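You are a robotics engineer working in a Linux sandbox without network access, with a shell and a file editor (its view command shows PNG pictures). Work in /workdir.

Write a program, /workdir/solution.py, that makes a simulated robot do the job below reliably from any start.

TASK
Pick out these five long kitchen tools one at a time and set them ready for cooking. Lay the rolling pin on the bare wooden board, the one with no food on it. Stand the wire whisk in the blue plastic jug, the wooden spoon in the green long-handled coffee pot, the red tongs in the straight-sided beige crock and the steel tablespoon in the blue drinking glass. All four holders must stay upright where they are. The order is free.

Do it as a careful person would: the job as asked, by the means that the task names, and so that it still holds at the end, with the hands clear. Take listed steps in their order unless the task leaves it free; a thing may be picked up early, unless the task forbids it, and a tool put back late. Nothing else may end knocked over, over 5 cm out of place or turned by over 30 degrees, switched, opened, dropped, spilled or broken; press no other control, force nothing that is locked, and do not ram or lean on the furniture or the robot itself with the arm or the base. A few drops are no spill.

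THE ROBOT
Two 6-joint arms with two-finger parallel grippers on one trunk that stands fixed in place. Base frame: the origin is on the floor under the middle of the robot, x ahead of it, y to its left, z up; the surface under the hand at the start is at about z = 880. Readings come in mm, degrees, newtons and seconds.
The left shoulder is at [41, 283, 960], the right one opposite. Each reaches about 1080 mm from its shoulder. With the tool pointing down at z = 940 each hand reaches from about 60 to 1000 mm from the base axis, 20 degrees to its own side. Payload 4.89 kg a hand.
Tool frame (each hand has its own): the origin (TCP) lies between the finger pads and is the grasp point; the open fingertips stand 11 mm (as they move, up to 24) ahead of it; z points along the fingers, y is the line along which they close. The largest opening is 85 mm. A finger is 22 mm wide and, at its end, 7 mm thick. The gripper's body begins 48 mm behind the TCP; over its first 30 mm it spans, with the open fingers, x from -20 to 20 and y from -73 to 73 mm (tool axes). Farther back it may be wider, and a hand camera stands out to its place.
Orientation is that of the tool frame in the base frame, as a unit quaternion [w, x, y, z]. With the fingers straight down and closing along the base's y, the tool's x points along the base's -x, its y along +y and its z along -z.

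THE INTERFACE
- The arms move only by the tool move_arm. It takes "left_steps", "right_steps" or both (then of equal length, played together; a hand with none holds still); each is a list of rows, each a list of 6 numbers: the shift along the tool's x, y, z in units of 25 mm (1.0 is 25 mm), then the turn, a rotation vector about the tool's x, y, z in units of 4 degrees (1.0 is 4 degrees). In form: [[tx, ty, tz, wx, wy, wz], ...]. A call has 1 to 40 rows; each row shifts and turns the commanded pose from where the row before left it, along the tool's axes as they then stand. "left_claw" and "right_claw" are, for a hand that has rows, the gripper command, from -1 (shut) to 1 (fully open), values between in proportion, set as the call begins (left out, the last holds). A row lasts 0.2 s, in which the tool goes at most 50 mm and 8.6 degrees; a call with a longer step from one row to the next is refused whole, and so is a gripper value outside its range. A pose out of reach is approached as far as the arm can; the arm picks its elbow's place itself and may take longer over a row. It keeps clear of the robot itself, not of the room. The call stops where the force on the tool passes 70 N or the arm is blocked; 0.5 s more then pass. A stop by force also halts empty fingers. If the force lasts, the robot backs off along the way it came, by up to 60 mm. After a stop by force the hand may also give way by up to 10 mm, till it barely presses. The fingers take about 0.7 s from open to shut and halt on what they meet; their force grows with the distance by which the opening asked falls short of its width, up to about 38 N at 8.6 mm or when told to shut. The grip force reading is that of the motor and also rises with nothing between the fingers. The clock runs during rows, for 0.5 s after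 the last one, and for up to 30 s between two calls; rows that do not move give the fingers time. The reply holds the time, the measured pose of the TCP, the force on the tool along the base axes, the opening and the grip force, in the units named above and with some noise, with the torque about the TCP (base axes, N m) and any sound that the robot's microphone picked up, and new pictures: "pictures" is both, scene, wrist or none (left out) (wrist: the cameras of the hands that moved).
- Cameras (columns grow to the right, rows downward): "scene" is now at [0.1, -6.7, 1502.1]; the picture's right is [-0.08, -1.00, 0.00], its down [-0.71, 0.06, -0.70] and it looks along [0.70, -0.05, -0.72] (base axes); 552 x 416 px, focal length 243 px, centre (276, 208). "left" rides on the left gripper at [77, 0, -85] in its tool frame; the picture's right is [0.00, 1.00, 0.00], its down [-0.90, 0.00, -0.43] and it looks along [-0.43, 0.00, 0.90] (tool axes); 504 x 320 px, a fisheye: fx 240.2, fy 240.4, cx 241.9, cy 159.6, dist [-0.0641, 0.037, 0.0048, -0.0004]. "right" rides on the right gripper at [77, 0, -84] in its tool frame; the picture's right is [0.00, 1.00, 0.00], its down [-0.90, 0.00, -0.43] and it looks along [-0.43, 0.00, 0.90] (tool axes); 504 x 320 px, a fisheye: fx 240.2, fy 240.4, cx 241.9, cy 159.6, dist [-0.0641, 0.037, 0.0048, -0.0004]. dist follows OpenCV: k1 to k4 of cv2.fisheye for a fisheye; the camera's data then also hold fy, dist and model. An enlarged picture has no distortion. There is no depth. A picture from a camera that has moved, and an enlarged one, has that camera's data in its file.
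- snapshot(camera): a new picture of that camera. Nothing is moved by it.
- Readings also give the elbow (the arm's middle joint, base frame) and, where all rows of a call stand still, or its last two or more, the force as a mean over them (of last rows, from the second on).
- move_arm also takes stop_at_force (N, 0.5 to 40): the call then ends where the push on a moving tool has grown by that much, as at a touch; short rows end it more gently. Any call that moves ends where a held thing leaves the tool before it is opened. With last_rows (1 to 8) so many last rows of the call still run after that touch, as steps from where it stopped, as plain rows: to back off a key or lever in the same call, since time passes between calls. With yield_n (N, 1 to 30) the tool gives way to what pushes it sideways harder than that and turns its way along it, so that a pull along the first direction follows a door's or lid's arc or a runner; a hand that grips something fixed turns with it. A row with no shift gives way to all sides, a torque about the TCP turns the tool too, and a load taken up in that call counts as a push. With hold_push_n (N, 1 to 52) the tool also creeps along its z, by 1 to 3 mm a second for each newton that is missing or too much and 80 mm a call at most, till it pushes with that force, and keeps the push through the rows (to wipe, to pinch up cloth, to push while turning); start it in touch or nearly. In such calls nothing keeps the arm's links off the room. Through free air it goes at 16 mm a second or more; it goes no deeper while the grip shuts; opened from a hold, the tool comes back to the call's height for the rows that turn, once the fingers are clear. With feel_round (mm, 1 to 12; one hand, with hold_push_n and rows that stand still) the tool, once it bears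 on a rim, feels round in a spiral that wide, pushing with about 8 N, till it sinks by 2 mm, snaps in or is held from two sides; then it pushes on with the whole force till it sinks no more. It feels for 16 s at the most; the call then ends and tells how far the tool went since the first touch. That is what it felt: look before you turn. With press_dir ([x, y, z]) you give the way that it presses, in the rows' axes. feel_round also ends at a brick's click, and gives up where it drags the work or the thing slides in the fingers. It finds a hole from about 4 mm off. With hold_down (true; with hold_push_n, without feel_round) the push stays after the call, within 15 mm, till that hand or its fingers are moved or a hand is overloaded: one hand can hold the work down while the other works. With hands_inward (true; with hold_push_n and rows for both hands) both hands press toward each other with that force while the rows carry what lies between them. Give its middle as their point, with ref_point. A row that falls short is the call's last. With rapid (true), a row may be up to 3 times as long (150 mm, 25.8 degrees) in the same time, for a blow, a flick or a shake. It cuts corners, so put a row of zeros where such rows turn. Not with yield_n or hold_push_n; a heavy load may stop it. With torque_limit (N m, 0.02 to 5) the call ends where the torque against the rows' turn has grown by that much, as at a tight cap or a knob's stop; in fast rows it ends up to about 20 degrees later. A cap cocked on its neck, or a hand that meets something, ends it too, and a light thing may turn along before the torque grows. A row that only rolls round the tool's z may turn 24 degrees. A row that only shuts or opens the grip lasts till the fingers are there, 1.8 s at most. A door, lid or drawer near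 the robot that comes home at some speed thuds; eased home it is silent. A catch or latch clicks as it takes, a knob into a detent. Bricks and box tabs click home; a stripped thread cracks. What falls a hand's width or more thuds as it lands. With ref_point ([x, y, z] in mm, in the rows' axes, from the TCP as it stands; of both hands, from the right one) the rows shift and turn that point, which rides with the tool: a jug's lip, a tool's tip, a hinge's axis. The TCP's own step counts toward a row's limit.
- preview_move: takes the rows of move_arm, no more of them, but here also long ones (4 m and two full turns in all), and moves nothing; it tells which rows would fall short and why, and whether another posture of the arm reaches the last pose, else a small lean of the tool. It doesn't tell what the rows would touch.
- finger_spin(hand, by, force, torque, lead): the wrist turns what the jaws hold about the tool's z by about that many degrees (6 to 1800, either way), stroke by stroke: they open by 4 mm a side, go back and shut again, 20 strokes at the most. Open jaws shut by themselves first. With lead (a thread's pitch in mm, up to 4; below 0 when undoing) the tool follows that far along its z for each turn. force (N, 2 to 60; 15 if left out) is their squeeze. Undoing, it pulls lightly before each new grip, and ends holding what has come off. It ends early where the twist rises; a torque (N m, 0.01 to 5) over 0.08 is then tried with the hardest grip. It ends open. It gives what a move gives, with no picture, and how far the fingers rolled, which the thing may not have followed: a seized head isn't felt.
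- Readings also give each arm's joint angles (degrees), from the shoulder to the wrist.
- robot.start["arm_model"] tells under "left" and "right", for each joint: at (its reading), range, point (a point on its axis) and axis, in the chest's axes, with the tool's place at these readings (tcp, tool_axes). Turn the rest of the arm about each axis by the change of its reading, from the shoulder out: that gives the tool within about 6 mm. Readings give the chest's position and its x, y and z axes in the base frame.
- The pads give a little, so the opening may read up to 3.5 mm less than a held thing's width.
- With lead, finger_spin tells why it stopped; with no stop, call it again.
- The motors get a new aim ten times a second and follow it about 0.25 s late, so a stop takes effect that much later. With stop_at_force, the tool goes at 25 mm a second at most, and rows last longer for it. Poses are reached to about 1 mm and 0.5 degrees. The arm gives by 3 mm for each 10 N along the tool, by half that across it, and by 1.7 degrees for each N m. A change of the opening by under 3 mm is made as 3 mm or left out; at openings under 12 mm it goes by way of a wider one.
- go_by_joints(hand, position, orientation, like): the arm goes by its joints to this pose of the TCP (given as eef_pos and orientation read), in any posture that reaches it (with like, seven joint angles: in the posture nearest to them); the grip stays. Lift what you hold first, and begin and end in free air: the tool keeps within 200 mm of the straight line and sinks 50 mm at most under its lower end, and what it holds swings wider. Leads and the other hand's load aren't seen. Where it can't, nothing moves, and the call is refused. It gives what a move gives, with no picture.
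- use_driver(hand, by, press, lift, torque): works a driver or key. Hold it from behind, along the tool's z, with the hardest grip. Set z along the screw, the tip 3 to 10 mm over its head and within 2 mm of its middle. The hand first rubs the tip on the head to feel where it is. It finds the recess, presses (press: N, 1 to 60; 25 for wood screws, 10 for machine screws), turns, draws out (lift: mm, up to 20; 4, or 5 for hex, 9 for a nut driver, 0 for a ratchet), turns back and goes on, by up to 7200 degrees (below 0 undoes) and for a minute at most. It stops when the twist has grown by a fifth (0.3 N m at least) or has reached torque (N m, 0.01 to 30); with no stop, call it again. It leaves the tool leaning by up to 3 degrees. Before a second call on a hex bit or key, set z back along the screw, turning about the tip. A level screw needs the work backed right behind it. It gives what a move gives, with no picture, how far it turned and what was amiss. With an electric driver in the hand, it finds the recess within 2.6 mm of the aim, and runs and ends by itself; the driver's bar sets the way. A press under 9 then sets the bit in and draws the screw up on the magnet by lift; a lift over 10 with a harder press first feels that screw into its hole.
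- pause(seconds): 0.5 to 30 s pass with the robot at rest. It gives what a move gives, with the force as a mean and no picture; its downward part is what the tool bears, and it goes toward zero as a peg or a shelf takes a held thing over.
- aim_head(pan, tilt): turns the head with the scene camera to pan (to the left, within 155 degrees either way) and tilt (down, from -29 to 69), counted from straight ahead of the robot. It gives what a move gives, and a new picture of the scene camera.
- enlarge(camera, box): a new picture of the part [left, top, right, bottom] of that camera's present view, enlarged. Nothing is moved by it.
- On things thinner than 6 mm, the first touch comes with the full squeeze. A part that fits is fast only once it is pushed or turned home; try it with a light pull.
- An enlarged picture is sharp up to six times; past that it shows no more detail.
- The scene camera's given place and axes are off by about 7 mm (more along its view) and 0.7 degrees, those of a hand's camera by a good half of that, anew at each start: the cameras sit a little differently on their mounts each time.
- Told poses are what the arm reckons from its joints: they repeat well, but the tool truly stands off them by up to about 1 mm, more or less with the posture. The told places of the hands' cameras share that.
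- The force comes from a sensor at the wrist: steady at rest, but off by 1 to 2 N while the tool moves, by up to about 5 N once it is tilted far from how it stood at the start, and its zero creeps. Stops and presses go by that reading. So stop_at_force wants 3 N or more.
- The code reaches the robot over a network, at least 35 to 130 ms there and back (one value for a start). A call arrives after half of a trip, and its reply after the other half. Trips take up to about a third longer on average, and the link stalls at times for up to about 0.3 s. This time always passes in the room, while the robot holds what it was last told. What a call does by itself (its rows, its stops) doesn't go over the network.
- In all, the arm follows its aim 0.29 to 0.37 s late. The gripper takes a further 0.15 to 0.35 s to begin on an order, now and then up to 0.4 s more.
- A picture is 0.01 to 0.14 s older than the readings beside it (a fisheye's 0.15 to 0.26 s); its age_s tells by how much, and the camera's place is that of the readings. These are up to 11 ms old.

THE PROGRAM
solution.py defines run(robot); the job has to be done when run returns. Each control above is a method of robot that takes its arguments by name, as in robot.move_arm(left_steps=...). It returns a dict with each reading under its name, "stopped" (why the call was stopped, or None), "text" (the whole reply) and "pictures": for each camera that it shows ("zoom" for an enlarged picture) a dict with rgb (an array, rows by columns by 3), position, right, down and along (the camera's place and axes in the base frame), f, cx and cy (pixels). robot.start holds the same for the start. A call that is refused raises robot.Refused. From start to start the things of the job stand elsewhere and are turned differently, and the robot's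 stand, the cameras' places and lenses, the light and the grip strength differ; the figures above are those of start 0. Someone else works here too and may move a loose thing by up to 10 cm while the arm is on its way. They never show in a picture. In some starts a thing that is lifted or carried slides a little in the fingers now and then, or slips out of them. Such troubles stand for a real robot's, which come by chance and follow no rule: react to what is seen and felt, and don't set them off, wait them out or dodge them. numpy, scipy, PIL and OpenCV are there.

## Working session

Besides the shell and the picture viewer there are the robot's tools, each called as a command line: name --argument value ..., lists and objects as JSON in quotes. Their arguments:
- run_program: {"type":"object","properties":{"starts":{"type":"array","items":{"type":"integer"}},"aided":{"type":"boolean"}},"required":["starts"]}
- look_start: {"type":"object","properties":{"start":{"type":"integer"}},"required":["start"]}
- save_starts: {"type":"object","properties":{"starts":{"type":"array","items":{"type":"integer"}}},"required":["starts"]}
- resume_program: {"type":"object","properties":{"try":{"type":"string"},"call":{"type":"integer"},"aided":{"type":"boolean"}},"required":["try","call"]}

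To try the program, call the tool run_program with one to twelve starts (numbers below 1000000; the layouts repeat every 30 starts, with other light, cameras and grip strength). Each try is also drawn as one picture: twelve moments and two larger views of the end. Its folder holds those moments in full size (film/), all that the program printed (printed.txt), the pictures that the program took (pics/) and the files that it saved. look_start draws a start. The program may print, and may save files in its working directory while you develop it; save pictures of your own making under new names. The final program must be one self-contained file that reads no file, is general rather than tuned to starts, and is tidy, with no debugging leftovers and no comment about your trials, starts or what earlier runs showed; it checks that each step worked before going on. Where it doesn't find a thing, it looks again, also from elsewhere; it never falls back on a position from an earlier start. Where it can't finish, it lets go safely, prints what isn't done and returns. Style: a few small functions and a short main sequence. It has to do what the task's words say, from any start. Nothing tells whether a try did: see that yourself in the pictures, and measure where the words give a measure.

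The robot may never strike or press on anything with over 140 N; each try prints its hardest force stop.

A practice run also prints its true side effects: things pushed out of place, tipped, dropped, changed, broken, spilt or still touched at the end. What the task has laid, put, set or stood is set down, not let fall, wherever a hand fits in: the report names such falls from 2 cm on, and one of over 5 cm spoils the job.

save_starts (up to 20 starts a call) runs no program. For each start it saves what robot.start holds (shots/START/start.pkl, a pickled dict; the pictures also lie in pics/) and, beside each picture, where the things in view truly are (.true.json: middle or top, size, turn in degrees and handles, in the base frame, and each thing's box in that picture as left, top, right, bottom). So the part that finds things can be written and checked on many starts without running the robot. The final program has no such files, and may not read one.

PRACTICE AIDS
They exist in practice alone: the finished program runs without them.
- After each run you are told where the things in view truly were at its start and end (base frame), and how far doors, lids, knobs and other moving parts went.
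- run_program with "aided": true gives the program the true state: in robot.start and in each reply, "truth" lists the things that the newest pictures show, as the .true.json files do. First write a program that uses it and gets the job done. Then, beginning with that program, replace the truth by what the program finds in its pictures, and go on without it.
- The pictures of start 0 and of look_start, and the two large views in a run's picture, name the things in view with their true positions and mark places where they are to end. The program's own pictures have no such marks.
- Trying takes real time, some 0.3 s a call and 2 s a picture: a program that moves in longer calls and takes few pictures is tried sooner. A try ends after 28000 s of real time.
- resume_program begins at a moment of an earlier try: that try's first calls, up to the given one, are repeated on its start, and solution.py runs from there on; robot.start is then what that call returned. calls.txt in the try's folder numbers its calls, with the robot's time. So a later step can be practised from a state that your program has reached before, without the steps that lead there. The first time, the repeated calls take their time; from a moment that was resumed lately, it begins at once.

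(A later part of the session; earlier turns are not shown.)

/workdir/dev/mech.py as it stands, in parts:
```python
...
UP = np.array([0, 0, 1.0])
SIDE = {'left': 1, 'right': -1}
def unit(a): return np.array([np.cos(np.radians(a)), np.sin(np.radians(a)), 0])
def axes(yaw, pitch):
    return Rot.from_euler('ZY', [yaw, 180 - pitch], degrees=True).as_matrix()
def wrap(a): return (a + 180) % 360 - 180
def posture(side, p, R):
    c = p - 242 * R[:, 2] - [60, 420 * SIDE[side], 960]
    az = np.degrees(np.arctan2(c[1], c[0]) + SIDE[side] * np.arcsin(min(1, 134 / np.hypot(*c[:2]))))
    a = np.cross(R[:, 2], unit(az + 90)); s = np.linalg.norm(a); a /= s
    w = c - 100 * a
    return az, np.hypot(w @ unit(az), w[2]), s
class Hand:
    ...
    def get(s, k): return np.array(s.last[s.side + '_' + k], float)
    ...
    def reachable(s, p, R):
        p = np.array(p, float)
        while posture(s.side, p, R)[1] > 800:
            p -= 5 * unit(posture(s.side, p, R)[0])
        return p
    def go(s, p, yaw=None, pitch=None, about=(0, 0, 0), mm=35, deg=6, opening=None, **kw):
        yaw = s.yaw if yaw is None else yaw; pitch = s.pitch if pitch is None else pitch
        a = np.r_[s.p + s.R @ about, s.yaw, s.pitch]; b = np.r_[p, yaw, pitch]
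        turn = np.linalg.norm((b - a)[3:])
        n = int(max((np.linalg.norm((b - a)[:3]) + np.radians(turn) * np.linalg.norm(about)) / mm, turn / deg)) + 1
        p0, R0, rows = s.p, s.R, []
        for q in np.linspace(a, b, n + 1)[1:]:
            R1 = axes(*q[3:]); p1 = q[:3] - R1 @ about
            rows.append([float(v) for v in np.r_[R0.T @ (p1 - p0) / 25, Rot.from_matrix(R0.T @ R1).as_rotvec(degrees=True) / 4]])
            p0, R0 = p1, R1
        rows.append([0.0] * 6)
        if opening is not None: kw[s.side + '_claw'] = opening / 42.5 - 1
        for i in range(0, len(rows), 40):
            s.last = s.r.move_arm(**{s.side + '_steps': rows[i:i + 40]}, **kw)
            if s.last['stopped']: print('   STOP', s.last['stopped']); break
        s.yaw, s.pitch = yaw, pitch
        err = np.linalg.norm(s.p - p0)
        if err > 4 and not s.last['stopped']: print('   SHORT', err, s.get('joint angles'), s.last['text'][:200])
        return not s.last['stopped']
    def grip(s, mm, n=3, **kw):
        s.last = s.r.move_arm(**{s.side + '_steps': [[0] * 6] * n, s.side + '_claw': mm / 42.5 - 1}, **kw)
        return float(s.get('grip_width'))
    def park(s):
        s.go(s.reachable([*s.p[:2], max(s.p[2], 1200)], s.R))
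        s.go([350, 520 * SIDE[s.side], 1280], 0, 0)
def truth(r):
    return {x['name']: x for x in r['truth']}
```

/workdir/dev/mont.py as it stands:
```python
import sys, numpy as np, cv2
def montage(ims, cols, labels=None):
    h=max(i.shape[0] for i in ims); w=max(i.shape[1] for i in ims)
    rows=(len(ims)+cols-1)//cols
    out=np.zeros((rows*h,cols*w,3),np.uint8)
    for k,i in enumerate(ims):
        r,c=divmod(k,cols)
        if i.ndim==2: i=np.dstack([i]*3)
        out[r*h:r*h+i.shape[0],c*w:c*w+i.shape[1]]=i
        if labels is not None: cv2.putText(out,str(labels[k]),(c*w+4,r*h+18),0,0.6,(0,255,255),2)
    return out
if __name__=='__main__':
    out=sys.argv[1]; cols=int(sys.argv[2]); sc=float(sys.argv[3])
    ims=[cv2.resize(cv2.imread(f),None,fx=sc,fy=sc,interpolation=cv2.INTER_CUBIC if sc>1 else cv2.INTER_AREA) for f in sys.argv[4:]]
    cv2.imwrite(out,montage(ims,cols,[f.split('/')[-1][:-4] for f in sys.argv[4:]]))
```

View /workdir/view/a.png

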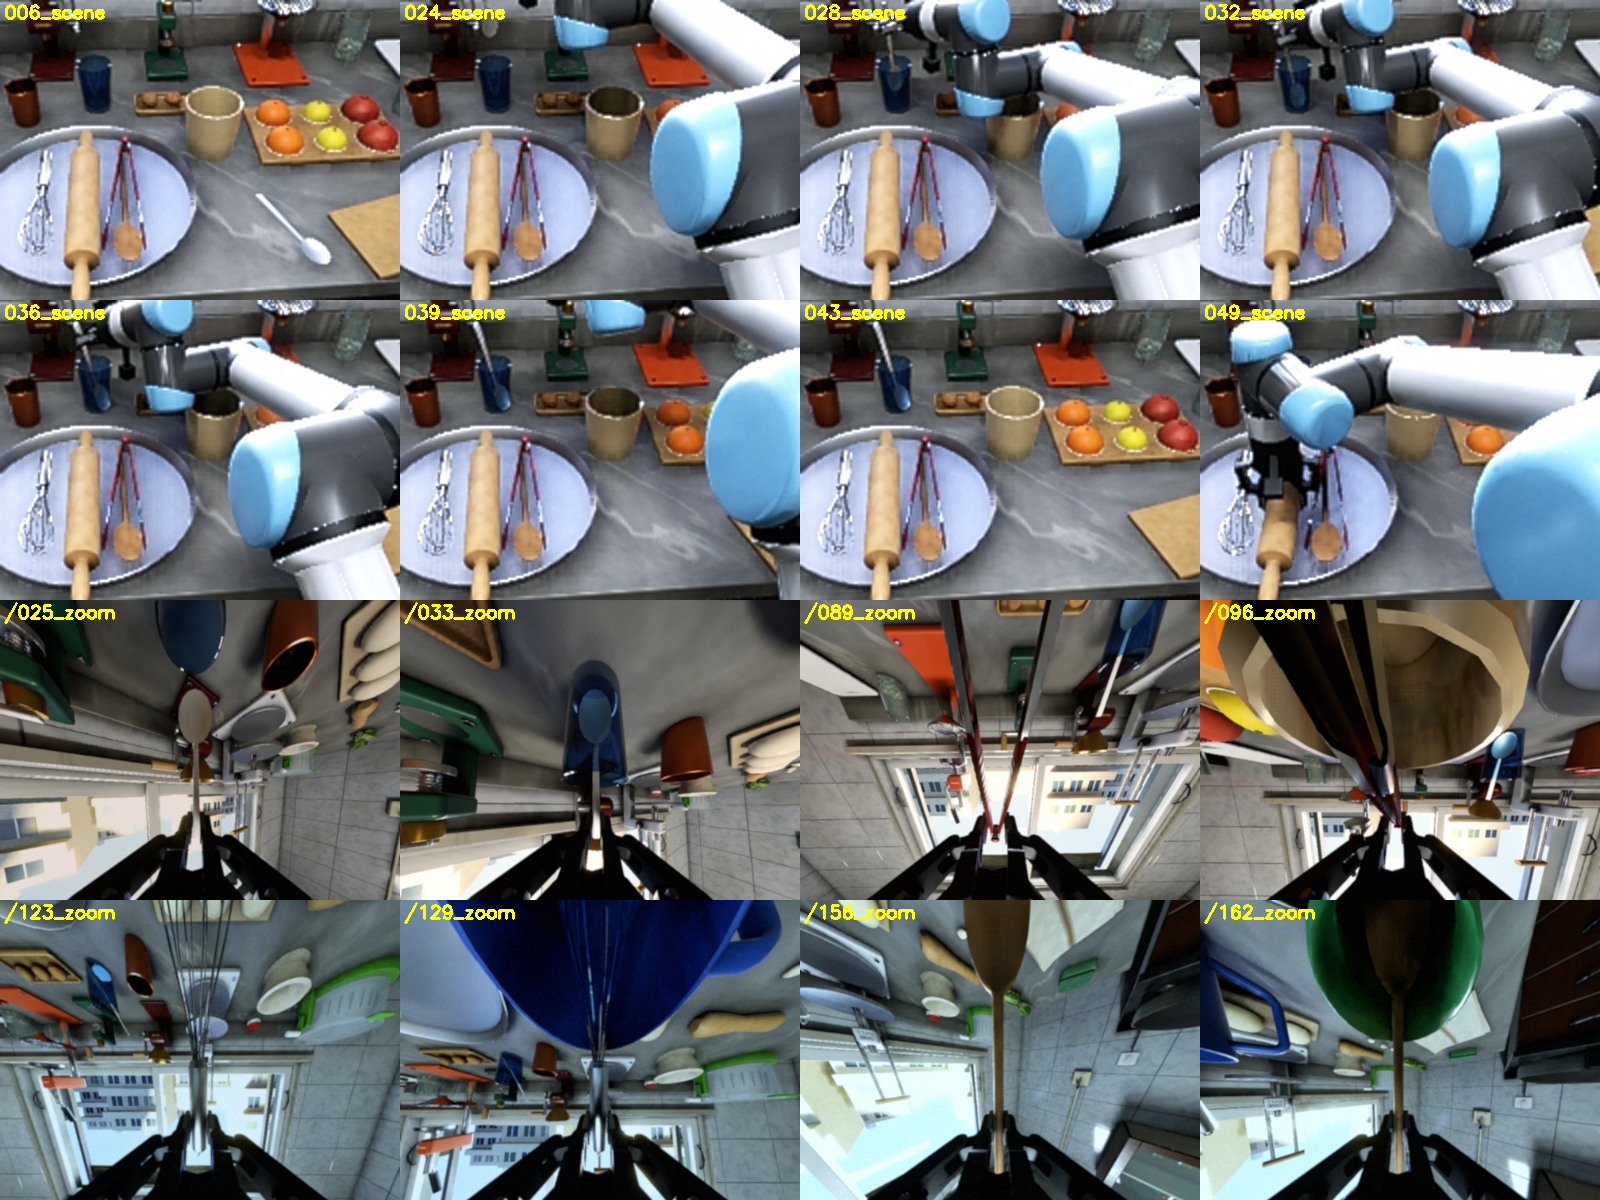

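```bash
cd /workdir
cat dev/mech.py > solution.py; cat >> solution.py <<'EOF'
# name: side, holder, rim z, floor z, grasp from tip, pre-opening, lean, foot shift, tilt, insertion yaw
T = {'tablespoon': ('right', 'tumbler', 985, 890, 150, 28, 20, 10, 18, 25),
     'tongs': ('right', 'laban crock', 985, 886, 172, 24, 27, 22, 35, 90),
     'whisk': ('left', 'jug', 1010, 884, 215, 50, 24, 14, 15, 0),
     'wooden spoon': ('left', 'rakweh', 990, 884, 190, 35, 28, 24, 30, -80)}
SEEN = {}; HELD = {}
def scene(robot, skip=None, tag=''):
    t = truth(robot.snapshot(camera='scene'))
    for n in ('rolling pin', 'bread board', 'tumbler', 'laban crock', 'jug', 'rakweh', 'round baking tray', *T):
        if n in t:
            p = np.array(t[n].get('centre', t[n].get('top')))
            if n in SEEN and n != skip and np.linalg.norm(p - SEEN[n][0]) > 3: print(f'  MOVED {n} {SEEN[n][0]}->{p} yaw {SEEN[n][2]}->{t[n]["yaw"]} between {SEEN[n][1]} and {tag}')
            SEEN[n] = p, tag, t[n]['yaw']
    return t
def lying(name, t):
    c = np.array(t['centre'])
    if name == 'tablespoon': d = -unit(t['yaw'] + 90); return c - 90 * d, d
    d = -unit(t['yaw'])
    if name == 'tongs':
        hinge = np.array(t['handles'][0]) + 116 * d
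        return hinge, -d
    if name == 'wooden spoon': return c + 147 * d, -d
    return c - 145 * d, d
def report(h, name, tag, held=True):
    t = scene(h.r, name if held is not None else None, name + ':' + tag).get(name)
    if not t: print('  ', tag, 'unseen'); return
    c = h.R.T @ (t['centre'] - h.p); k = h.R.T @ (t['handles'][0] - h.p) if 'handles' in t else c * 0
    v = np.r_[c, k]
    if held and (name not in HELD or abs(v - HELD[name]).max() > 2.5):
        print(f"  {'SLID ' if name in HELD else ''}{tag}: t={h.last['time']} w={h.get('grip_width')} F={h.get('grip_force')} c_hand={c.round()} h_hand={k.round()} tilt={t['tilt']}"); HELD[name] = v
    if held is False: print(f"  {tag}: c={t['centre']} yaw={t['yaw']} tilt={t['tilt']}")
def stand(robot, hands, name):
    side, holder, rim, floor, s, w0, lean, foot, tilt, iy = T[name]
    h = hands[side]; print(name)
    tr = scene(robot, tag=name + ':start')
    for attempt in range(2):
        tip, d = lying(name, tr[name])
        g = tip + s * d
        yaw = np.degrees(np.arctan2(d[1], d[0]))
        if name == 'tongs':
            g = g + 21.5 * unit(yaw + 90); yaw += 5.7
        az = posture(side, g, axes(0, 0))[0]
        yaw = az + np.clip(wrap(yaw - az), -168, 168)
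        while posture(side, np.r_[g[:2], 950], axes(yaw, -tilt))[1] > 800: tilt -= 2
        R = axes(yaw, -tilt)
        if attempt == 0:
            h.go(h.reachable([g[0], g[1], 1150], R), yaw, -tilt, opening=w0); report(h, name, 'above', None)
            h.go(h.reachable([g[0], g[1], 1000], R))
            tr.update(scene(robot, tag=name + ':hover'))
    z = {'tablespoon': 882, 'whisk': 897, 'wooden spoon': 890, 'tongs': 903}[name]
    g[2] = z; q = g - 15 * R[:, 2]
    h.go(q + 40 * UP, yaw, -tilt); report(h, name, 'low', None)
    if name == 'tongs':
        h.go(g - 12 * R[:, 2] + 3 * UP, mm=4, stop_at_force=4)
    else:
        h.go(q - 5 * UP, mm=4, stop_at_force=4); print('  touch', h.p[2])
        h.go(h.p + {'tablespoon': 1.5, 'whisk': 4, 'wooden spoon': 2}[name] * UP)
    h.grip(0)
    tip_h = h.R.T @ (np.r_[tip[:2], z] - h.p)
    if name != 'tongs': tip_h[1] = 0
    report(h, name, 'closed')
    h.go(h.p + 30 * UP, mm=10); report(h, name, 'lifted')
    h.go(h.reachable([*h.p[:2], 1070], h.R)); report(h, name, 'high')
    robot.enlarge(camera=side, box=[0, 0, 504, 320])
    h.go(np.r_[h.p[:2] - [50, 0], 1130], iy, 0); report(h, name, 'turned')
    H = SEEN[holder][0]
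    h.go([H[0], H[1], 1055], iy, 90 - tilt - 10, about=tip_h); report(h, name, 'over')
    H = SEEN[holder][0]
    h.go([H[0], H[1], rim + 15], about=tip_h); report(h, name, 'mouth')
    robot.enlarge(camera=side, box=[0, 0, 504, 320])
    h.go([H[0], H[1], floor + 50], about=tip_h, mm=5, stop_at_force=4); report(h, name, 'in')
    h.go(np.r_[H[:2], floor + 15] - foot * unit(iy), iy, 90 - tilt - lean, about=tip_h, mm=5, deg=1.5)
    h.go(h.p - 30 * UP, mm=3, stop_at_force=3); report(h, name, 'down'); print('  tip', (h.p + h.R @ tip_h - H).round())
    robot.enlarge(camera=side, box=[0, 0, 504, 320])
    h.go(h.p + 1 * UP)
    h.grip(w0, n=6); report(h, name, 'open', False)
    h.go(h.p - 50 * h.R[:, 2] + 20 * UP, mm=10)
    h.go(h.reachable(h.p - 50 * h.R[:, 2] + 100 * UP, h.R))
    h.park(); report(h, name, 'parked', None)
def run(robot):
    hands = {s: Hand(robot, s) for s in SIDE}
    scene(robot, tag='begin')
    for h in hands.values(): h.park()
    stand(robot, hands, 'tablespoon')
    h = hands['right']; tr = scene(robot, tag='pin:start'); print('pin')
    g = np.array(tr['rolling pin']['centre']); B = tr['bread board']
    h.go([*g[:2], 1100], 0, 0, opening=68); report(h, 'rolling pin', 'above', None); g = SEEN['rolling pin'][0]
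    h.go(g + 50 * UP); h.go(g + 7 * UP, mm=5, stop_at_force=5); h.grip(0); report(h, 'rolling pin', 'closed')
    h.go(h.p + 110 * UP, mm=12); report(h, 'rolling pin', 'lifted')
    yaw = (B['yaw'] + 90) % 180 - 90; c = np.array(B['centre'][:2]) - [65 * (abs(yaw) < 30), 0]
    h.go([*c, 1030], yaw); report(h, 'rolling pin', 'over')
    h.go([*c, 940]); h.go([*c, 900], mm=3, stop_at_force=6); report(h, 'rolling pin', 'down')
    h.grip(80); h.go(h.p + 100 * UP); report(h, 'rolling pin', 'clear', False); h.park()
    for n in ('tongs', 'whisk', 'wooden spoon'): stand(robot, hands, n)
EOF
sed -i "s/print('   STOP', s.last\['stopped'\])/print('   STOP', s.last['stopped'][:60]) if 'as was asked' not in s.last['stopped'] else None/; s/, s.last\['text'\]\[:200\])/)/" solution.py dev/mech.py
```

```text
(no output)
```

run_program --starts '[0,6,1]' --aided true

```text
start 0: the program ran to its end; ended at 249 s after 171 calls; force stops 0; side effects: none; picture: runs/007_start0/film.png
truly, at the start (base frame, mm): rolling pin middle [615.0, 70.0, 915.0], turned 180.0 degrees; bread board middle [547.0, -506.0, 886.0], turned -76.0 degrees; tablespoon middle [567.0, -279.0, 883.0], turned 113.0 degrees; tumbler top [964.0, 49.0, 890.0], turned 100.0 degrees; tongs middle [654.0, -16.0, 905.0], turned 177.0 degrees; laban crock top [800.0, -180.0, 886.0], turned 90.0 degrees; whisk middle [650.0, 145.0, 911.0], turned 180.0 degrees; jug top [690.0, 370.0, 884.0], turned 90.0 degrees; wooden spoon middle [650.0, 1.0, 892.0], turned -179.0 degrees; rakweh top [514.0, 540.0, 884.0], turned -80.0 degrees; measuring jug middle [690.0, 395.0, 945.0], turned 90.0 degrees; round baking tray middle [650.0, 70.0, 894.0], turned 90.0 degrees; coffee pot middle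 [525.0, 472.0, 955.0], turned -80.0 degrees; yoghurt crock middle [800.0, -180.0, 933.0], turned 90.0 degrees; orange half middle [773.0, -325.0, 915.0], turned 90.0 degrees; dough ball middle [820.0, 325.0, 909.0], turned 90.0 degrees
truly, at the end (base frame, mm): rolling pin middle [547.0, -506.0, 920.0], turned 104.0 degrees; bread board middle [547.0, -506.0, 886.0], turned -76.0 degrees; tablespoon middle [982.0, 57.0, 969.0], turned 123.0 degrees; tumbler top [964.0, 49.0, 890.0], turned 100.0 degrees; tongs middle [798.0, -131.0, 1004.0], turned 81.0 degrees; laban crock top [800.0, -180.0, 886.0], turned 90.0 degrees; whisk middle [724.0, 369.0, 1008.0], turned 179.0 degrees; jug top [689.0, 370.0, 884.0], turned 90.0 degrees; wooden spoon middle [521.0, 494.0, 1004.0], turned -80.0 degrees; rakweh top [514.0, 540.0, 884.0], turned -81.0 degrees; coffee pot middle [525.0, 472.0, 955.0], turned -81.0 degrees
truly, parts that move: coffee mill crank turns from 0 (shut) to 360 (open) degrees: 0 at the start, 0 to 0 on the way, 0 at the end; nutcracker crank turns from 0 (shut) to 1080 (open) degrees: 0 at the start, 0 to 0 on the way, 0 at the end; nutcracker ram slides from 0 (shut) to 31 (open) mm: 0 at the start, 0 to 0 on the way, 0 at the end; top table linen drawer slides from 0 (shut) to 580 (open) mm: 0 at the start, 0 to 0 on the way, 0 at the end; citrus press ram slides from 0 (shut) to 75 (open) mm: -0 at the start, -0 to -0 on the way, -0 at the end; dough press lever turns from 0 (shut) to 85 (open) degrees: -0 at the start, -0 to -0 on the way, -0 at the end
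tablespoon
  touch 906.1
  closed: t=21.7 w=11.2 F=37.9 c_hand=[54. -0. 42.] h_hand=[ 0. -0.  0.] tilt=0
  tip [-9. -4. -1.]
  open: c=[982.0, 57.0, 969.0] yaw=123.0 tilt=61
   SHORT 4.124318125460335 [-45.1 -24.2   0.   88.3  64.   89.8 -45.1]
pin
  MOVED tongs [654. -16. 905.]->[656. -11. 907.] yaw 177.0->179.0 between rolling pin:above and rolling pin:closed
  MOVED wooden spoon [650.   1. 892.]->[652.   5. 893.] yaw -179.0->-177.0 between rolling pin:above and rolling pin:closed
  closed: t=71.0 w=55.6 F=37.2 c_hand=[ 1. -0. 10.] h_hand=[-169.   -4.   15.] tilt=2
  MOVED tongs [656. -11. 907.]->[656. -12. 903.] yaw 179.0->179.0 between rolling pin:closed and rolling pin:lifted
  SLID down: t=81.8 w=55.2 F=36.3 c_hand=[ 1.  0. 10.] h_hand=[-169.   -2.   11.] tilt=1
  clear: c=[547.0, -506.0, 920.0] yaw=104.0 tilt=0
tongs
  closed: t=106.9 w=4.0 F=34.4 c_hand=[18. -6. 28.] h_hand=[ 46. -17.  46.] tilt=2
  tip [ -0. -22.  -2.]
  open: c=[798.0, -131.0, 1004.0] yaw=81.0 tilt=54
whisk
  touch 906.9
  closed: t=158.2 w=20.4 F=37.5 c_hand=[71. -1. 19.] h_hand=[-9.  0. 11.] tilt=0
  tip [-14.   0.  -8.]
  open: c=[724.0, 369.0, 1008.0] yaw=179.0 tilt=61
wooden spoon
  touch 909.3
  closed: t=210.1 w=10.8 F=37.5 c_hand=[34.  0. 42.] h_hand=[84. -1. 73.] tilt=10
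  SLID down: t=236.1 w=10.8 F=38.1 c_hand=[36. -0. 38.] h_hand=[90. -0. 61.] tilt=55
  tip [-4. 24. -9.]
  open: c=[521.0, 494.0, 1004.0] yaw=-80.0 tilt=51

start 6: the program ran to its end; ended at 253 s after 171 calls; force stops 0; side effects: none; picture: runs/007_start6/film.png
truly, at the start (base frame, mm): rolling pin middle [665.0, -30.0, 915.0], turned 180.0 degrees; bread board middle [630.0, -400.0, 886.0], turned 180.0 degrees; tablespoon middle [554.0, -279.0, 883.0], turned -80.0 degrees; tumbler top [1020.0, -60.0, 890.0], turned 158.0 degrees; tongs middle [704.0, -116.0, 905.0], turned 177.0 degrees; laban crock top [850.0, -280.0, 886.0], turned 90.0 degrees; whisk middle [700.0, 45.0, 911.0], turned 180.0 degrees; jug top [740.0, 270.0, 884.0], turned 90.0 degrees; wooden spoon middle [700.0, -99.0, 892.0], turned -179.0 degrees; rakweh top [607.0, 378.0, 884.0], turned -89.0 degrees; round baking tray middle [700.0, -30.0, 894.0], turned 90.0 degrees; yoghurt crock middle [850.0, -280.0, 933.0], turned 90.0 degrees; coffee pot middle [609.0, 309.0, 955.0], turned -89.0 degrees; orange half middle [823.0, -425.0, 915.0], turned 90.0 degrees; measuring jug middle [740.0, 295.0, 945.0], turned 90.0 degrees
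truly, at the end (base frame, mm): rolling pin middle [565.0, -400.0, 920.0], turned 180.0 degrees; bread board middle [630.0, -400.0, 886.0], turned -180.0 degrees; tablespoon middle [1043.0, -49.0, 976.0], turned 114.0 degrees; tumbler top [1020.0, -60.0, 890.0], turned 158.0 degrees; tongs middle [847.0, -230.0, 1005.0], turned 76.0 degrees; laban crock top [850.0, -280.0, 886.0], turned 90.0 degrees; whisk middle [773.0, 271.0, 1007.0], turned -178.0 degrees; jug top [739.0, 270.0, 884.0], turned 90.0 degrees; wooden spoon middle [615.0, 333.0, 1005.0], turned -81.0 degrees; rakweh top [607.0, 378.0, 884.0], turned -89.0 degrees
truly, parts that move: right bowl cupboard door turns from 0 (shut) to 100 (open) degrees: 0 at the start, 0 to 0 on the way, 0 at the end; coffee mill crank turns from 0 (shut) to 360 (open) degrees: 0 at the start, 0 to 0 on the way, 0 at the end; nutcracker crank turns from 0 (shut) to 1080 (open) degrees: 0 at the start, 0 to 0 on the way, 0 at the end; nutcracker ram slides from 0 (shut) to 31 (open) mm: 0 at the start, 0 to 0 on the way, 0 at the end; citrus press ram slides from 0 (shut) to 75 (open) mm: -0 at the start, -0 to -0 on the way, -0 at the end; dough press lever turns from 0 (shut) to 85 (open) degrees: -0 at the start, -0 to -0 on the way, -0 at the end
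tablespoon
  touch 905.6
  closed: t=24.8 w=11.2 F=43.0 c_hand=[54.  1. 42.] h_hand=[0. 0. 0.] tilt=0
  SLID turned: t=36.0 w=11.2 F=42.3 c_hand=[52.  1. 45.] h_hand=[0. 0. 0.] tilt=21
  SLID over: t=42.4 w=10.9 F=42.5 c_hand=[48.  1. 46.] h_hand=[0. 0. 0.] tilt=85
  tip [-10.  -6.  -1.]
  open: c=[1043.0, -49.0, 976.0] yaw=114.0 tilt=75
pin
   SHORT 4.052159917871026 [21.8 30.7  0.  57.3 87.6 90.  22.1]
  MOVED tongs [ 704. -116.  904.]->[ 706. -111.  908.] yaw 177.0->179.0 between rolling pin:above and rolling pin:closed
  MOVED wooden spoon [700. -99. 892.]->[701. -96. 892.] yaw -179.0->-177.0 between rolling pin:above and rolling pin:closed
  closed: t=78.2 w=55.6 F=42.0 c_hand=[ 1.  0. 10.] h_hand=[-169.   -4.   16.] tilt=2
  MOVED tongs [ 706. -111.  908.]->[ 706. -114.  903.] yaw 179.0->178.0 between rolling pin:closed and rolling pin:lifted
  SLID over: t=84.3 w=55.3 F=40.6 c_hand=[-0.  1. 13.] h_hand=[-170.   -0.   13.] tilt=0
  clear: c=[565.0, -400.0, 920.0] yaw=180.0 tilt=0
tongs
  closed: t=111.2 w=4.1 F=39.6 c_hand=[20. -6. 29.] h_hand=[ 48. -17.  47.] tilt=2
  tip [  1. -21.  -2.]
  open: c=[847.0, -230.0, 1005.0] yaw=76.0 tilt=54
whisk
  touch 907.0
  closed: t=163.6 w=20.1 F=43.2 c_hand=[71. -1. 19.] h_hand=[-10.  -0.  11.] tilt=0
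  SLID mouth: t=174.3 w=20.1 F=42.3 c_hand=[70. -1. 22.] h_hand=[-9. -0. 11.] tilt=82
  tip [-15.  -0.  -5.]
  open: c=[773.0, 271.0, 1007.0] yaw=-178.0 tilt=62
wooden spoon
   SHORT 4.142368713355829 [  36.    29.7    0.    62.2  116.1  107.6 -146.6]
  touch 909.4
  closed: t=215.1 w=10.9 F=42.3 c_hand=[34. -0. 42.] h_hand=[85. -0. 74.] tilt=8
  SLID down: t=240.2 w=10.4 F=42.9 c_hand=[38. -1. 41.] h_hand=[91.  0. 68.] tilt=58
  tip [-5. 23.  1.]
  open: c=[615.0, 333.0, 1005.0] yaw=-81.0 tilt=52

start 1: the program ran to its end; ended at 247 s after 171 calls; force stops 0; side effects: none; picture: runs/007_start1/film.png
truly, at the start (base frame, mm): rolling pin middle [665.0, 20.0, 915.0], turned -180.0 degrees; bread board middle [630.0, -350.0, 886.0], turned -180.0 degrees; tablespoon middle [578.0, -240.0, 883.0], turned 90.0 degrees; tumbler top [1011.0, 52.0, 890.0], turned -106.0 degrees; tongs middle [704.0, -66.0, 904.0], turned 177.0 degrees; laban crock top [850.0, -230.0, 886.0], turned 90.0 degrees; whisk middle [708.0, 101.0, 911.0], turned -1.0 degrees; jug top [740.0, 320.0, 884.0], turned 90.0 degrees; wooden spoon middle [700.0, -49.0, 892.0], turned -179.0 degrees; measuring jug middle [740.0, 345.0, 945.0], turned 90.0 degrees; orange half middle [823.0, -375.0, 915.0], turned 90.0 degrees; coffee pot middle [558.0, 421.0, 955.0], turned -102.0 degrees; yoghurt crock middle [850.0, -230.0, 933.0], turned 90.0 degrees; round baking tray middle [700.0, 20.0, 894.0], turned 90.0 degrees; lemon half middle [823.0, -470.0, 911.0], turned 90.0 degrees; orange half middle [917.0, -375.0, 915.0], turned 90.0 degrees
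truly, at the end (base frame, mm): rolling pin middle [566.0, -350.0, 920.0], turned 179.0 degrees; bread board middle [630.0, -350.0, 886.0], turned -180.0 degrees; tablespoon middle [1029.0, 41.0, 970.0], turned 156.0 degrees; tumbler top [1011.0, 52.0, 890.0], turned -106.0 degrees; tongs middle [848.0, -180.0, 1004.0], turned 80.0 degrees; laban crock top [850.0, -230.0, 886.0], turned 90.0 degrees; whisk middle [773.0, 319.0, 1008.0], turned 179.0 degrees; jug top [739.0, 320.0, 884.0], turned 90.0 degrees; wooden spoon middle [580.0, 443.0, 1006.0], turned -81.0 degrees; rakweh top [572.0, 488.0, 884.0], turned -102.0 degrees; coffee pot middle [558.0, 421.0, 955.0], turned -102.0 degrees
truly, parts that move: coffee mill crank turns from 0 (shut) to 360 (open) degrees: 0 at the start, 0 to 0 on the way, 0 at the end; nutcracker crank turns from 0 (shut) to 1080 (open) degrees: 0 at the start, 0 to 0 on the way, 0 at the end; dough press lever turns from 0 (shut) to 85 (open) degrees: -0 at the start, -0 to -0 on the way, -0 at the end; dough press ram slides from 0 (shut) to 86 (open) mm: -0 at the start, -0 to -0 on the way, -0 at the end; nutcracker ram slides from 0 (shut) to 31 (open) mm: 0 at the start, 0 to 0 on the way, 0 at the end; citrus press ram slides from 0 (shut) to 75 (open) mm: -0 at the start, -0 to -0 on the way, -0 at the end
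tablespoon
  touch 906.1
  closed: t=21.4 w=11.3 F=32.7 c_hand=[54. -0. 42.] h_hand=[ 0. -0.  0.] tilt=0
   SHORT 32.11155265583226 [ 17.2  68.    0.    2.  128.3  83.4  -3.8]
   SHORT 12.028003411190657 [ 17.5  72.3   0.    2.6 136.7  83.3  -3.8]
   SHORT 26.479345653773798 [ 17.8  77.3   0.    2.3 137.8  83.9  -3.4]
   SHORT 28.324018076537048 [ 17.8  77.6   0.    1.3 136.3  84.   -3.6]
  tip [-7. -3. 35.]
  open: c=[1029.0, 41.0, 970.0] yaw=156.0 tilt=89
   SHORT 56.56014217027825 [ 17.8  76.    0.    2.3 132.8  84.3  -4.1]
pin
  MOVED tongs [704. -66. 904.]->[706. -63. 904.] yaw 177.0->179.0 between rolling pin:above and rolling pin:closed
  MOVED wooden spoon [700. -49. 892.]->[701. -46. 892.] yaw -179.0->-178.0 between rolling pin:above and rolling pin:closed
  closed: t=64.7 w=55.4 F=33.1 c_hand=[-0. -0. 14.] h_hand=[-170.   -0.   19.] tilt=2
  SLID down: t=74.0 w=55.4 F=32.6 c_hand=[-1. -1. 14.] h_hand=[-171.   -0.   15.] tilt=0
  clear: c=[566.0, -350.0, 920.0] yaw=179.0 tilt=0
tongs
  MOVED wooden spoon [701. -46. 892.]->[701. -41. 892.] yaw -178.0->-178.0 between tongs:low and tongs:closed
  closed: t=97.5 w=3.9 F=29.3 c_hand=[20. -6. 27.] h_hand=[ 47. -16.  45.] tilt=2
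  tip [  1. -21.  -2.]
  open: c=[848.0, -180.0, 1004.0] yaw=80.0 tilt=54
whisk
  MOVED whisk [708. 101. 911.]->[679.  31. 911.] yaw -1.0->-16.0 between whisk:above and whisk:hover
  touch 907.2
  closed: t=150.9 w=20.3 F=33.0 c_hand=[71. -3. 19.] h_hand=[-11.  -1.  11.] tilt=0
  SLID turned: t=161.8 w=20.3 F=33.1 c_hand=[71. -0. 20.] h_hand=[-10.   1.  11.] tilt=15
  tip [-16.   0.  -7.]
  open: c=[773.0, 319.0, 1008.0] yaw=179.0 tilt=61
wooden spoon
   SHORT 4.382493588457282 [  32.7   24.     0.    71.1  120.5  106.9 -149.1]
  touch 909.7
  closed: t=209.3 w=10.9 F=32.4 c_hand=[34. -1. 42.] h_hand=[85. -1. 74.] tilt=0
  SLID down: t=234.4 w=10.9 F=32.9 c_hand=[36. -1. 40.] h_hand=[89. -0. 67.] tilt=58
  tip [-4. 24.  1.]
  open: c=[580.0, 443.0, 1006.0] yaw=-81.0 tilt=53
```

```bash
cd /workdir
python3 dev/mont.py view/a.png 6 0.6 $(ls runs/007_start6/pics/*zoom.png)
```

```text
(no output)
```

View /workdir/view/a.png

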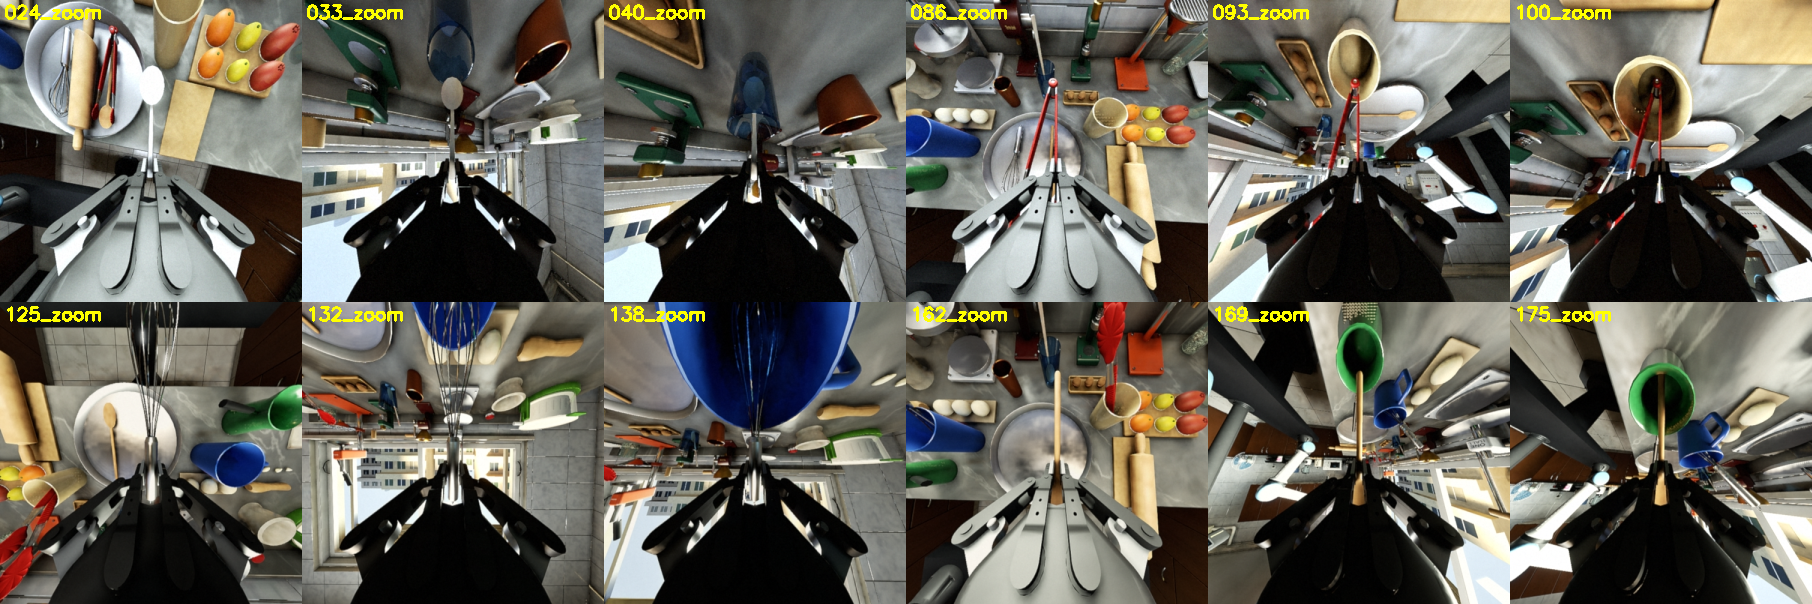

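```bash
cd /workdir
cat > dev/collect.py <<'EOF'
import pickle
from types import SimpleNamespace as NS
import numpy as np
from scipy.spatial.transform import Rotation
UP = np.array([0, 0, 1.0]); TOP = 880; SAFE = 1045
def unit(a): return np.array([np.cos(np.radians(a)), np.sin(np.radians(a)), 0])
def wrap(a): return (a + 180) % 360 - 180
def axes(yaw, pitch): return Rotation.from_euler('ZY', [yaw, 180 - pitch], degrees=True).as_matrix()
def at_height(p, z): return np.array([p[0], p[1], z], float)
BALLS = np.array([[0, 48, -55, 22], [0, -48, -55, 22], [0, 0, -90, 40], [0, 0, -135, 42], [0, 0, -185, 42], [0, 0, -242, 55], [77, 0, -92, 32]])
LOG = []; TR = {}; SEEN = {}
def note(r, tag='', skip=None):
    for t in r['truth']:
        n = t['name']; TR[n] = t
        if n in ('rolling pin', 'bread board', 'tumbler', 'laban crock', 'jug', 'rakweh', 'round baking tray', 'whisk', 'tongs', 'wooden spoon', 'tablespoon'):
            p = np.array(t.get('centre', t.get('top')))
            if n in SEEN and n != skip and SEEN[n][3] != n and np.linalg.norm(p - SEEN[n][0]) > 6: print(f'  MOVED {n} {SEEN[n][0]}->{p} yaw {SEEN[n][2]}->{t["yaw"]} between {SEEN[n][1]} and {tag}')
            SEEN[n] = p, tag, t['yaw'], skip
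class Hand:
    def __init__(s, robot, side, sign):
        s.robot, s.side, s.sign, s.reply = robot, side, sign, robot.start
        s.yaw = s.pitch = 0.0
    def read(s, k): return np.array(s.reply[f'{s.side}_{k}'], float)
    @property
    def p(s): return s.read('eef_pos')
    @property
    def R(s): return Rotation.from_quat(np.roll(s.read('orientation'), -1)).as_matrix()
    def posture(s, p, R):
        base = np.array([60, 420 * s.sign, 960])
        c = p - 242 * R[:, 2] - base
        az = np.degrees(np.arctan2(c[1], c[0]) + s.sign * np.arcsin(min(1, 134 / np.hypot(*c[:2]))))
        a = np.cross(R[:, 2], unit(az + 90))
        w = c - 100 * a / np.linalg.norm(a)
        return az, np.hypot(w @ unit(az), w[2]), base + w
    def margin(s, p, R, obstacles):
        az, stretch, w = s.posture(p, R)
        c = np.vstack([p + BALLS[:, :3] @ R.T, w, w + 127 * s.sign * unit(az + 90)]); r = np.r_[BALLS[:, 3], 55, 48]
        room = min(np.min(np.hypot(np.maximum(0, np.hypot(*(c[:, :2] - (x, y)).T) - rad), np.maximum(0, c[:, 2] - top)) - r) for x, y, rad, top in obstacles)
        return min(room - 8, 808 - stretch)
    def within_reach(s, p, R):
        p = np.array(p, float)
        while s.posture(p, R)[1] > 808: p -= 3 * unit(s.posture(p, R)[0])
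        return p
    def go(s, p, yaw=None, pitch=None, about=np.zeros(3), step=35, opening=None, **kw):
        a = np.r_[s.p + s.R @ about, s.yaw, s.pitch]
        s.yaw = s.yaw if yaw is None else yaw; s.pitch = s.pitch if pitch is None else pitch
        b = np.r_[p, s.yaw, s.pitch]
        turn = np.linalg.norm((b - a)[3:])
        n = int(max((np.linalg.norm((b - a)[:3]) + np.radians(turn) * np.linalg.norm(about)) / step, turn / 6)) + 1
        p0, R0, rows = s.p, s.R, []
        for q in np.linspace(a, b, n + 1)[1:]:
            R1 = axes(*q[3:]); p1 = s.within_reach(q[:3] - R1 @ about, R1)
            rows.append(np.r_[R0.T @ (p1 - p0) / 25, Rotation.from_matrix(R0.T @ R1).as_rotvec(degrees=True) / 4].tolist())
            p0, R0 = p1, R1
        rows += [[0.0] * 6] * 2
        if opening is not None: kw[s.side + '_claw'] = opening / 42.5 - 1
        for i in range(0, len(rows), 40):
            s.reply = s.robot.move_arm(**{s.side + '_steps': rows[i:i + 40]}, **kw)
            if s.reply['stopped']:
                if 'as was asked' not in s.reply['stopped']: print('   STOP', s.reply['stopped'][:150])
                return False
        err = np.linalg.norm(s.p - p0)
        if err > 4: print('   SHORT', err.round(), p0.round(), s.read('joint angles').round())
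        return True
    def grip(s, mm, n=3):
        s.reply = s.robot.move_arm(**{s.side + '_steps': [[0] * 6] * n, s.side + '_claw': mm / 42.5 - 1})
        return float(s.read('grip_width'))
    def park(s): s.go([380, 340 * s.sign, 1400], 0, 0)
    def look(s, box, kind, name, held=False, **extra):
        r = s.robot.enlarge(camera=s.side, box=box); note(r, f'{name}:{kind}', name if held else None)
        LOG.append(dict(kind=kind, name=name, side=s.side, p=s.p, R=s.R, truth={t['name']: t for t in r['truth']}, all=dict(TR), width=float(s.read('grip_width')), **extra))
MID, FULL, UPPER = [82, 0, 402, 320], [0, 0, 504, 320], [82, 0, 402, 160]
def survey(robot, kind='survey'):
    for pan in (28, 0, -28):
        r = robot.aim_head(pan=pan, tilt=42); note(r, kind)
        f = r['pictures']['scene']['f']
        r = robot.enlarge(camera='scene', box=[276 - .46 * f, 208 - .345 * f, 276 + .46 * f, 208 + .345 * f]); note(r, kind)
        LOG.append(dict(kind=kind, truth={t['name']: t for t in r['truth']}, all=dict(TR)))
HOLD = {'tumbler': NS(r=36, rim=985, floor=890), 'laban crock': NS(r=55, rim=985, floor=886), 'jug': NS(r=58, rim=1010, floor=884), 'rakweh': NS(r=52, rim=990, floor=884)}
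T = {'tablespoon': NS(side='right', holder='tumbler', L=177, s=150, w0=30, lean=12, tilt=22, z=2, lift=1.2),
     'tongs': NS(side='right', holder='laban crock', L=281, s=172, w0=24, lean=17, tilt=34, z=23, lift=0),
     'whisk': NS(side='left', holder='jug', L=289, s=200, w0=50, lean=19, tilt=30, z=17, lift=3),
     'wooden spoon': NS(side='left', holder='rakweh', L=295, s=185, w0=36, lean=17, tilt=30, z=10, lift=1.5)}
STANDING = []
def obstacles(): return [(*TR[n]['top'][:2], h.r, h.rim) for n, h in HOLD.items() if n in TR] + STANDING
def lying(name):
    t = TR[name]; c = np.array(t['centre'])
    if name == 'tablespoon': return c + 89 * unit(t['yaw'] + 90), t['yaw'] - 90
    if name == 'tongs': return np.array(t['handles'][0]) - 116 * unit(t['yaw']), t['yaw']
    if name == 'wooden spoon': return c - 148 * unit(t['yaw']), t['yaw']
    return c + 144 * unit(t['yaw']), t['yaw'] + 180
def inhand(h, name, tag, ref):
    t = TR[name]
    v = np.r_[h.R.T @ (t['centre'] - h.p), h.R.T @ (t['handles'][0] - h.p) if 'handles' in t else []]
    if not ref or abs(v - ref[-1]).max() > 2.6: print(f"  {'SLID ' if ref else ''}{name} {tag}: t={h.reply['time']} w={h.read('grip_width')} F={h.read('grip_force')} {v.round()}"); ref.append(v)
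def stand(hands, name):
    t = T[name]; h = hands[t.side]; H = HOLD[t.holder]; ref = []
    for attempt in range(4):
        foot, yaw = lying(name)
        g = at_height(foot + t.s * unit(yaw), TOP + t.z)
        if name == 'tongs': g += 21.5 * unit(yaw + 90); yaw += 5.7
        az = h.posture(g, axes(0, 0))[0]; yaw = az + np.clip(wrap(yaw - az), -165, 165)
        tilt = max(np.arange(t.tilt, -1, -2), key=lambda k: min(0, *(h.margin(g - 15 * axes(yaw, -k)[:, 2] + d * UP, axes(yaw, -k), obstacles()) for d in (0, 20))))
        q = g - 15 * axes(yaw, -tilt)[:, 2]
        if attempt == 0:
            h.go(q + 250 * UP, yaw, -tilt, opening=85); h.look(MID, 'above', name)
        h.go(q + 100 * UP, yaw, -tilt); h.look(MID, 'hover', name)
        if np.linalg.norm(lying(name)[0] - foot) < 4: break
    h.go(q + 45 * UP, opening=t.w0); h.go(q + 22 * UP, step=5, stop_at_force=4)
    if name == 'tongs': h.go(q + 5 * UP, step=3, stop_at_force=4)
    else:
        h.go(q - 8 * UP, step=2, stop_at_force=4); z = h.p[2]
        h.go(h.p + t.lift * UP); print(f'  {name} tilt {tilt} touch {z} up {h.p[2]}')
    w = h.grip(0)
    tip = h.R.T @ (at_height(foot, TOP + t.z) - h.p)
    if name != 'tongs': tip[1] = 0
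    ex = dict(tip=tip, tilt=tilt)
    h.look(UPPER, 'closed', name, **ex); inhand(h, name, 'closed', ref)
    if w < 2: print('  EMPTY'); h.go(h.p + 100 * UP, opening=40); return False
    h.go(h.p + 30 * UP, step=10); h.go(at_height(h.p, 1070)); h.look(UPPER, 'lifted', name, True, **ex); inhand(h, name, 'lifted', ref)
    def plan():
        c = np.array(TR[t.holder]['top']); az = h.posture(c, axes(0, 0))[0]
        def merit(o):
            R = axes(az + o[0], 90 - tilt - o[1])
            return min(0, *(h.margin(at_height(c, z) - R @ tip, R, obstacles()) for z in (H.floor, H.rim + 12))) - abs(o[0]) / 60 + o[1] / 6
        o = max(((y, l) for y in range(-60, 61, 10) for l in range(t.lean, -13, -3)), key=merit)
        return c, az + o[0], 90 - tilt - o[1], merit(o) + abs(o[0]) / 60 - o[1] / 6
    c, iy, ip, m = plan()
    if h.read('grip_width') < 2: print('  LOST'); return False
    h.go(at_height(h.p - [50, 0, 0], SAFE + axes(0, 0)[2] @ -tip), iy, 0)
    for attempt in range(3):
        c, iy, ip, m = plan(); print(f'  plan yaw {iy:.0f} pitch {ip} lean {90 - tilt - ip} margin {m:.0f}')
        h.go(at_height(c - 80 * unit(iy), SAFE), iy, ip, about=tip)
        h.look(FULL, 'peek', name, True, **ex); h.look(UPPER, 'peek_up', name, True, **ex); inhand(h, name, 'peek', ref)
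        if h.read('grip_width') < 2: print('  LOST'); return False
        if np.linalg.norm(c - TR[t.holder]['top']) > 4: continue
        h.go(at_height(c, H.rim + 12), about=tip, step=20); h.look(FULL, 'mouth', name, True, **ex); inhand(h, name, 'mouth', ref)
        if np.linalg.norm(c - TR[t.holder]['top']) < 4: break
        h.go(h.p + 50 * UP)
    if h.read('grip_width') < 2: print('  LOST'); return False
    if h.go(at_height(c, H.floor + 14), about=tip, step=5, stop_at_force=4): h.go(h.p - 30 * UP, step=1.6, stop_at_force=3)
    print('  foot', (h.p + h.R @ tip - c).round())
    h.look(FULL, 'down', name, True, **ex); inhand(h, name, 'down', ref)
    h.grip(t.w0, 5)
    h.go(h.p - 60 * h.R[:, 2] + 15 * UP, step=12); h.look(FULL, 'free', name, True, **ex)
    print(f"  rest tilt {TR[name]['tilt']} yaw {TR[name]['yaw']} c {np.array(TR[name]['centre']) - c}")
    STANDING.extend((*(c + f * t.L * .5 * unit(iy))[:2], 35, H.floor + t.L * (f + .1) * .95) for f in (.55, .9))
    h.go(h.p - 40 * h.R[:, 2] + 80 * UP); h.park()
    return True
def pin(h):
    name = 'rolling pin'; ref = []
    for attempt in range(4):
        g = np.array(TR[name]['centre']); yaw = (TR[name]['yaw'] + 70) % 180 - 70
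        if attempt == 0: h.go(g + 250 * UP, yaw, 0, opening=85); h.look(MID, 'above', name)
        h.go(g + 130 * UP, yaw, -20); h.look(FULL, 'hover', name)
        if np.linalg.norm(g - TR[name]['centre']) < 4: break
    h.go(g + 55 * UP, yaw, 0, opening=78); h.go(g + 0 * UP, step=5, stop_at_force=5); h.grip(0)
    h.look(FULL, 'closed', name); inhand(h, name, 'closed', ref)
    h.go(h.p + 40 * UP, step=12); h.go(at_height(h.p - [60, 0, 0], 1015), step=25)
    for attempt in range(3):
        B = TR['bread board']; yaw = (B['yaw'] + 90) % 180 - 90; c = np.array(B['centre']) - [65 * (abs(yaw) < 30), 0, 0]
        h.go(at_height(c, 1015), yaw); h.look(FULL, 'peek', name, True); inhand(h, name, 'over', ref)
        if np.linalg.norm(np.array(B['centre']) - TR['bread board']['centre']) < 4: break
    if h.read('grip_width') < 2: print('  LOST'); return False
    h.go(at_height(c, 940), step=20); h.go(at_height(c, 900), step=2.5, stop_at_force=6); print('  pin down', h.p[2]); h.look(FULL, 'down', name, True); inhand(h, name, 'down', ref)
    h.grip(80); h.go(h.p + 150 * UP); h.look(FULL, 'free', name, True); print('  pin rests', np.array(TR[name]['centre']) - c); h.park()
    return True
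def run(robot):
    note(robot.start)
    hands = {'left': Hand(robot, 'left', 1), 'right': Hand(robot, 'right', -1)}
    try:
        for h in hands.values(): h.park()
        survey(robot)
        for h in hands.values():
            h.look([122, 20, 362, 260], 'parkview', '')
            for yaw, pitch in ((-80, -10), (0, -10), (80, -10)):
                R = axes(yaw, pitch)
                h.go(np.array([620, 130 * h.sign, 900]) - R @ [77 - .43 * 400, 0, -85 + .9 * 400], yaw, pitch); h.look([122, 20, 362, 260], 'calib', '')
            h.park()
        for name in ('tablespoon', 'tongs', 'pin', 'whisk', 'wooden spoon'):
            for attempt in range(2):
                if pin(hands['right']) if name == 'pin' else stand(hands, name): break
                for h in hands.values(): h.park()
                survey(robot, 'resurvey')
        survey(robot, 'final')
    finally:
        pickle.dump(LOG, open('log.pkl', 'wb'))
EOF
cp dev/collect.py solution.py
```

```text
(no output)
```

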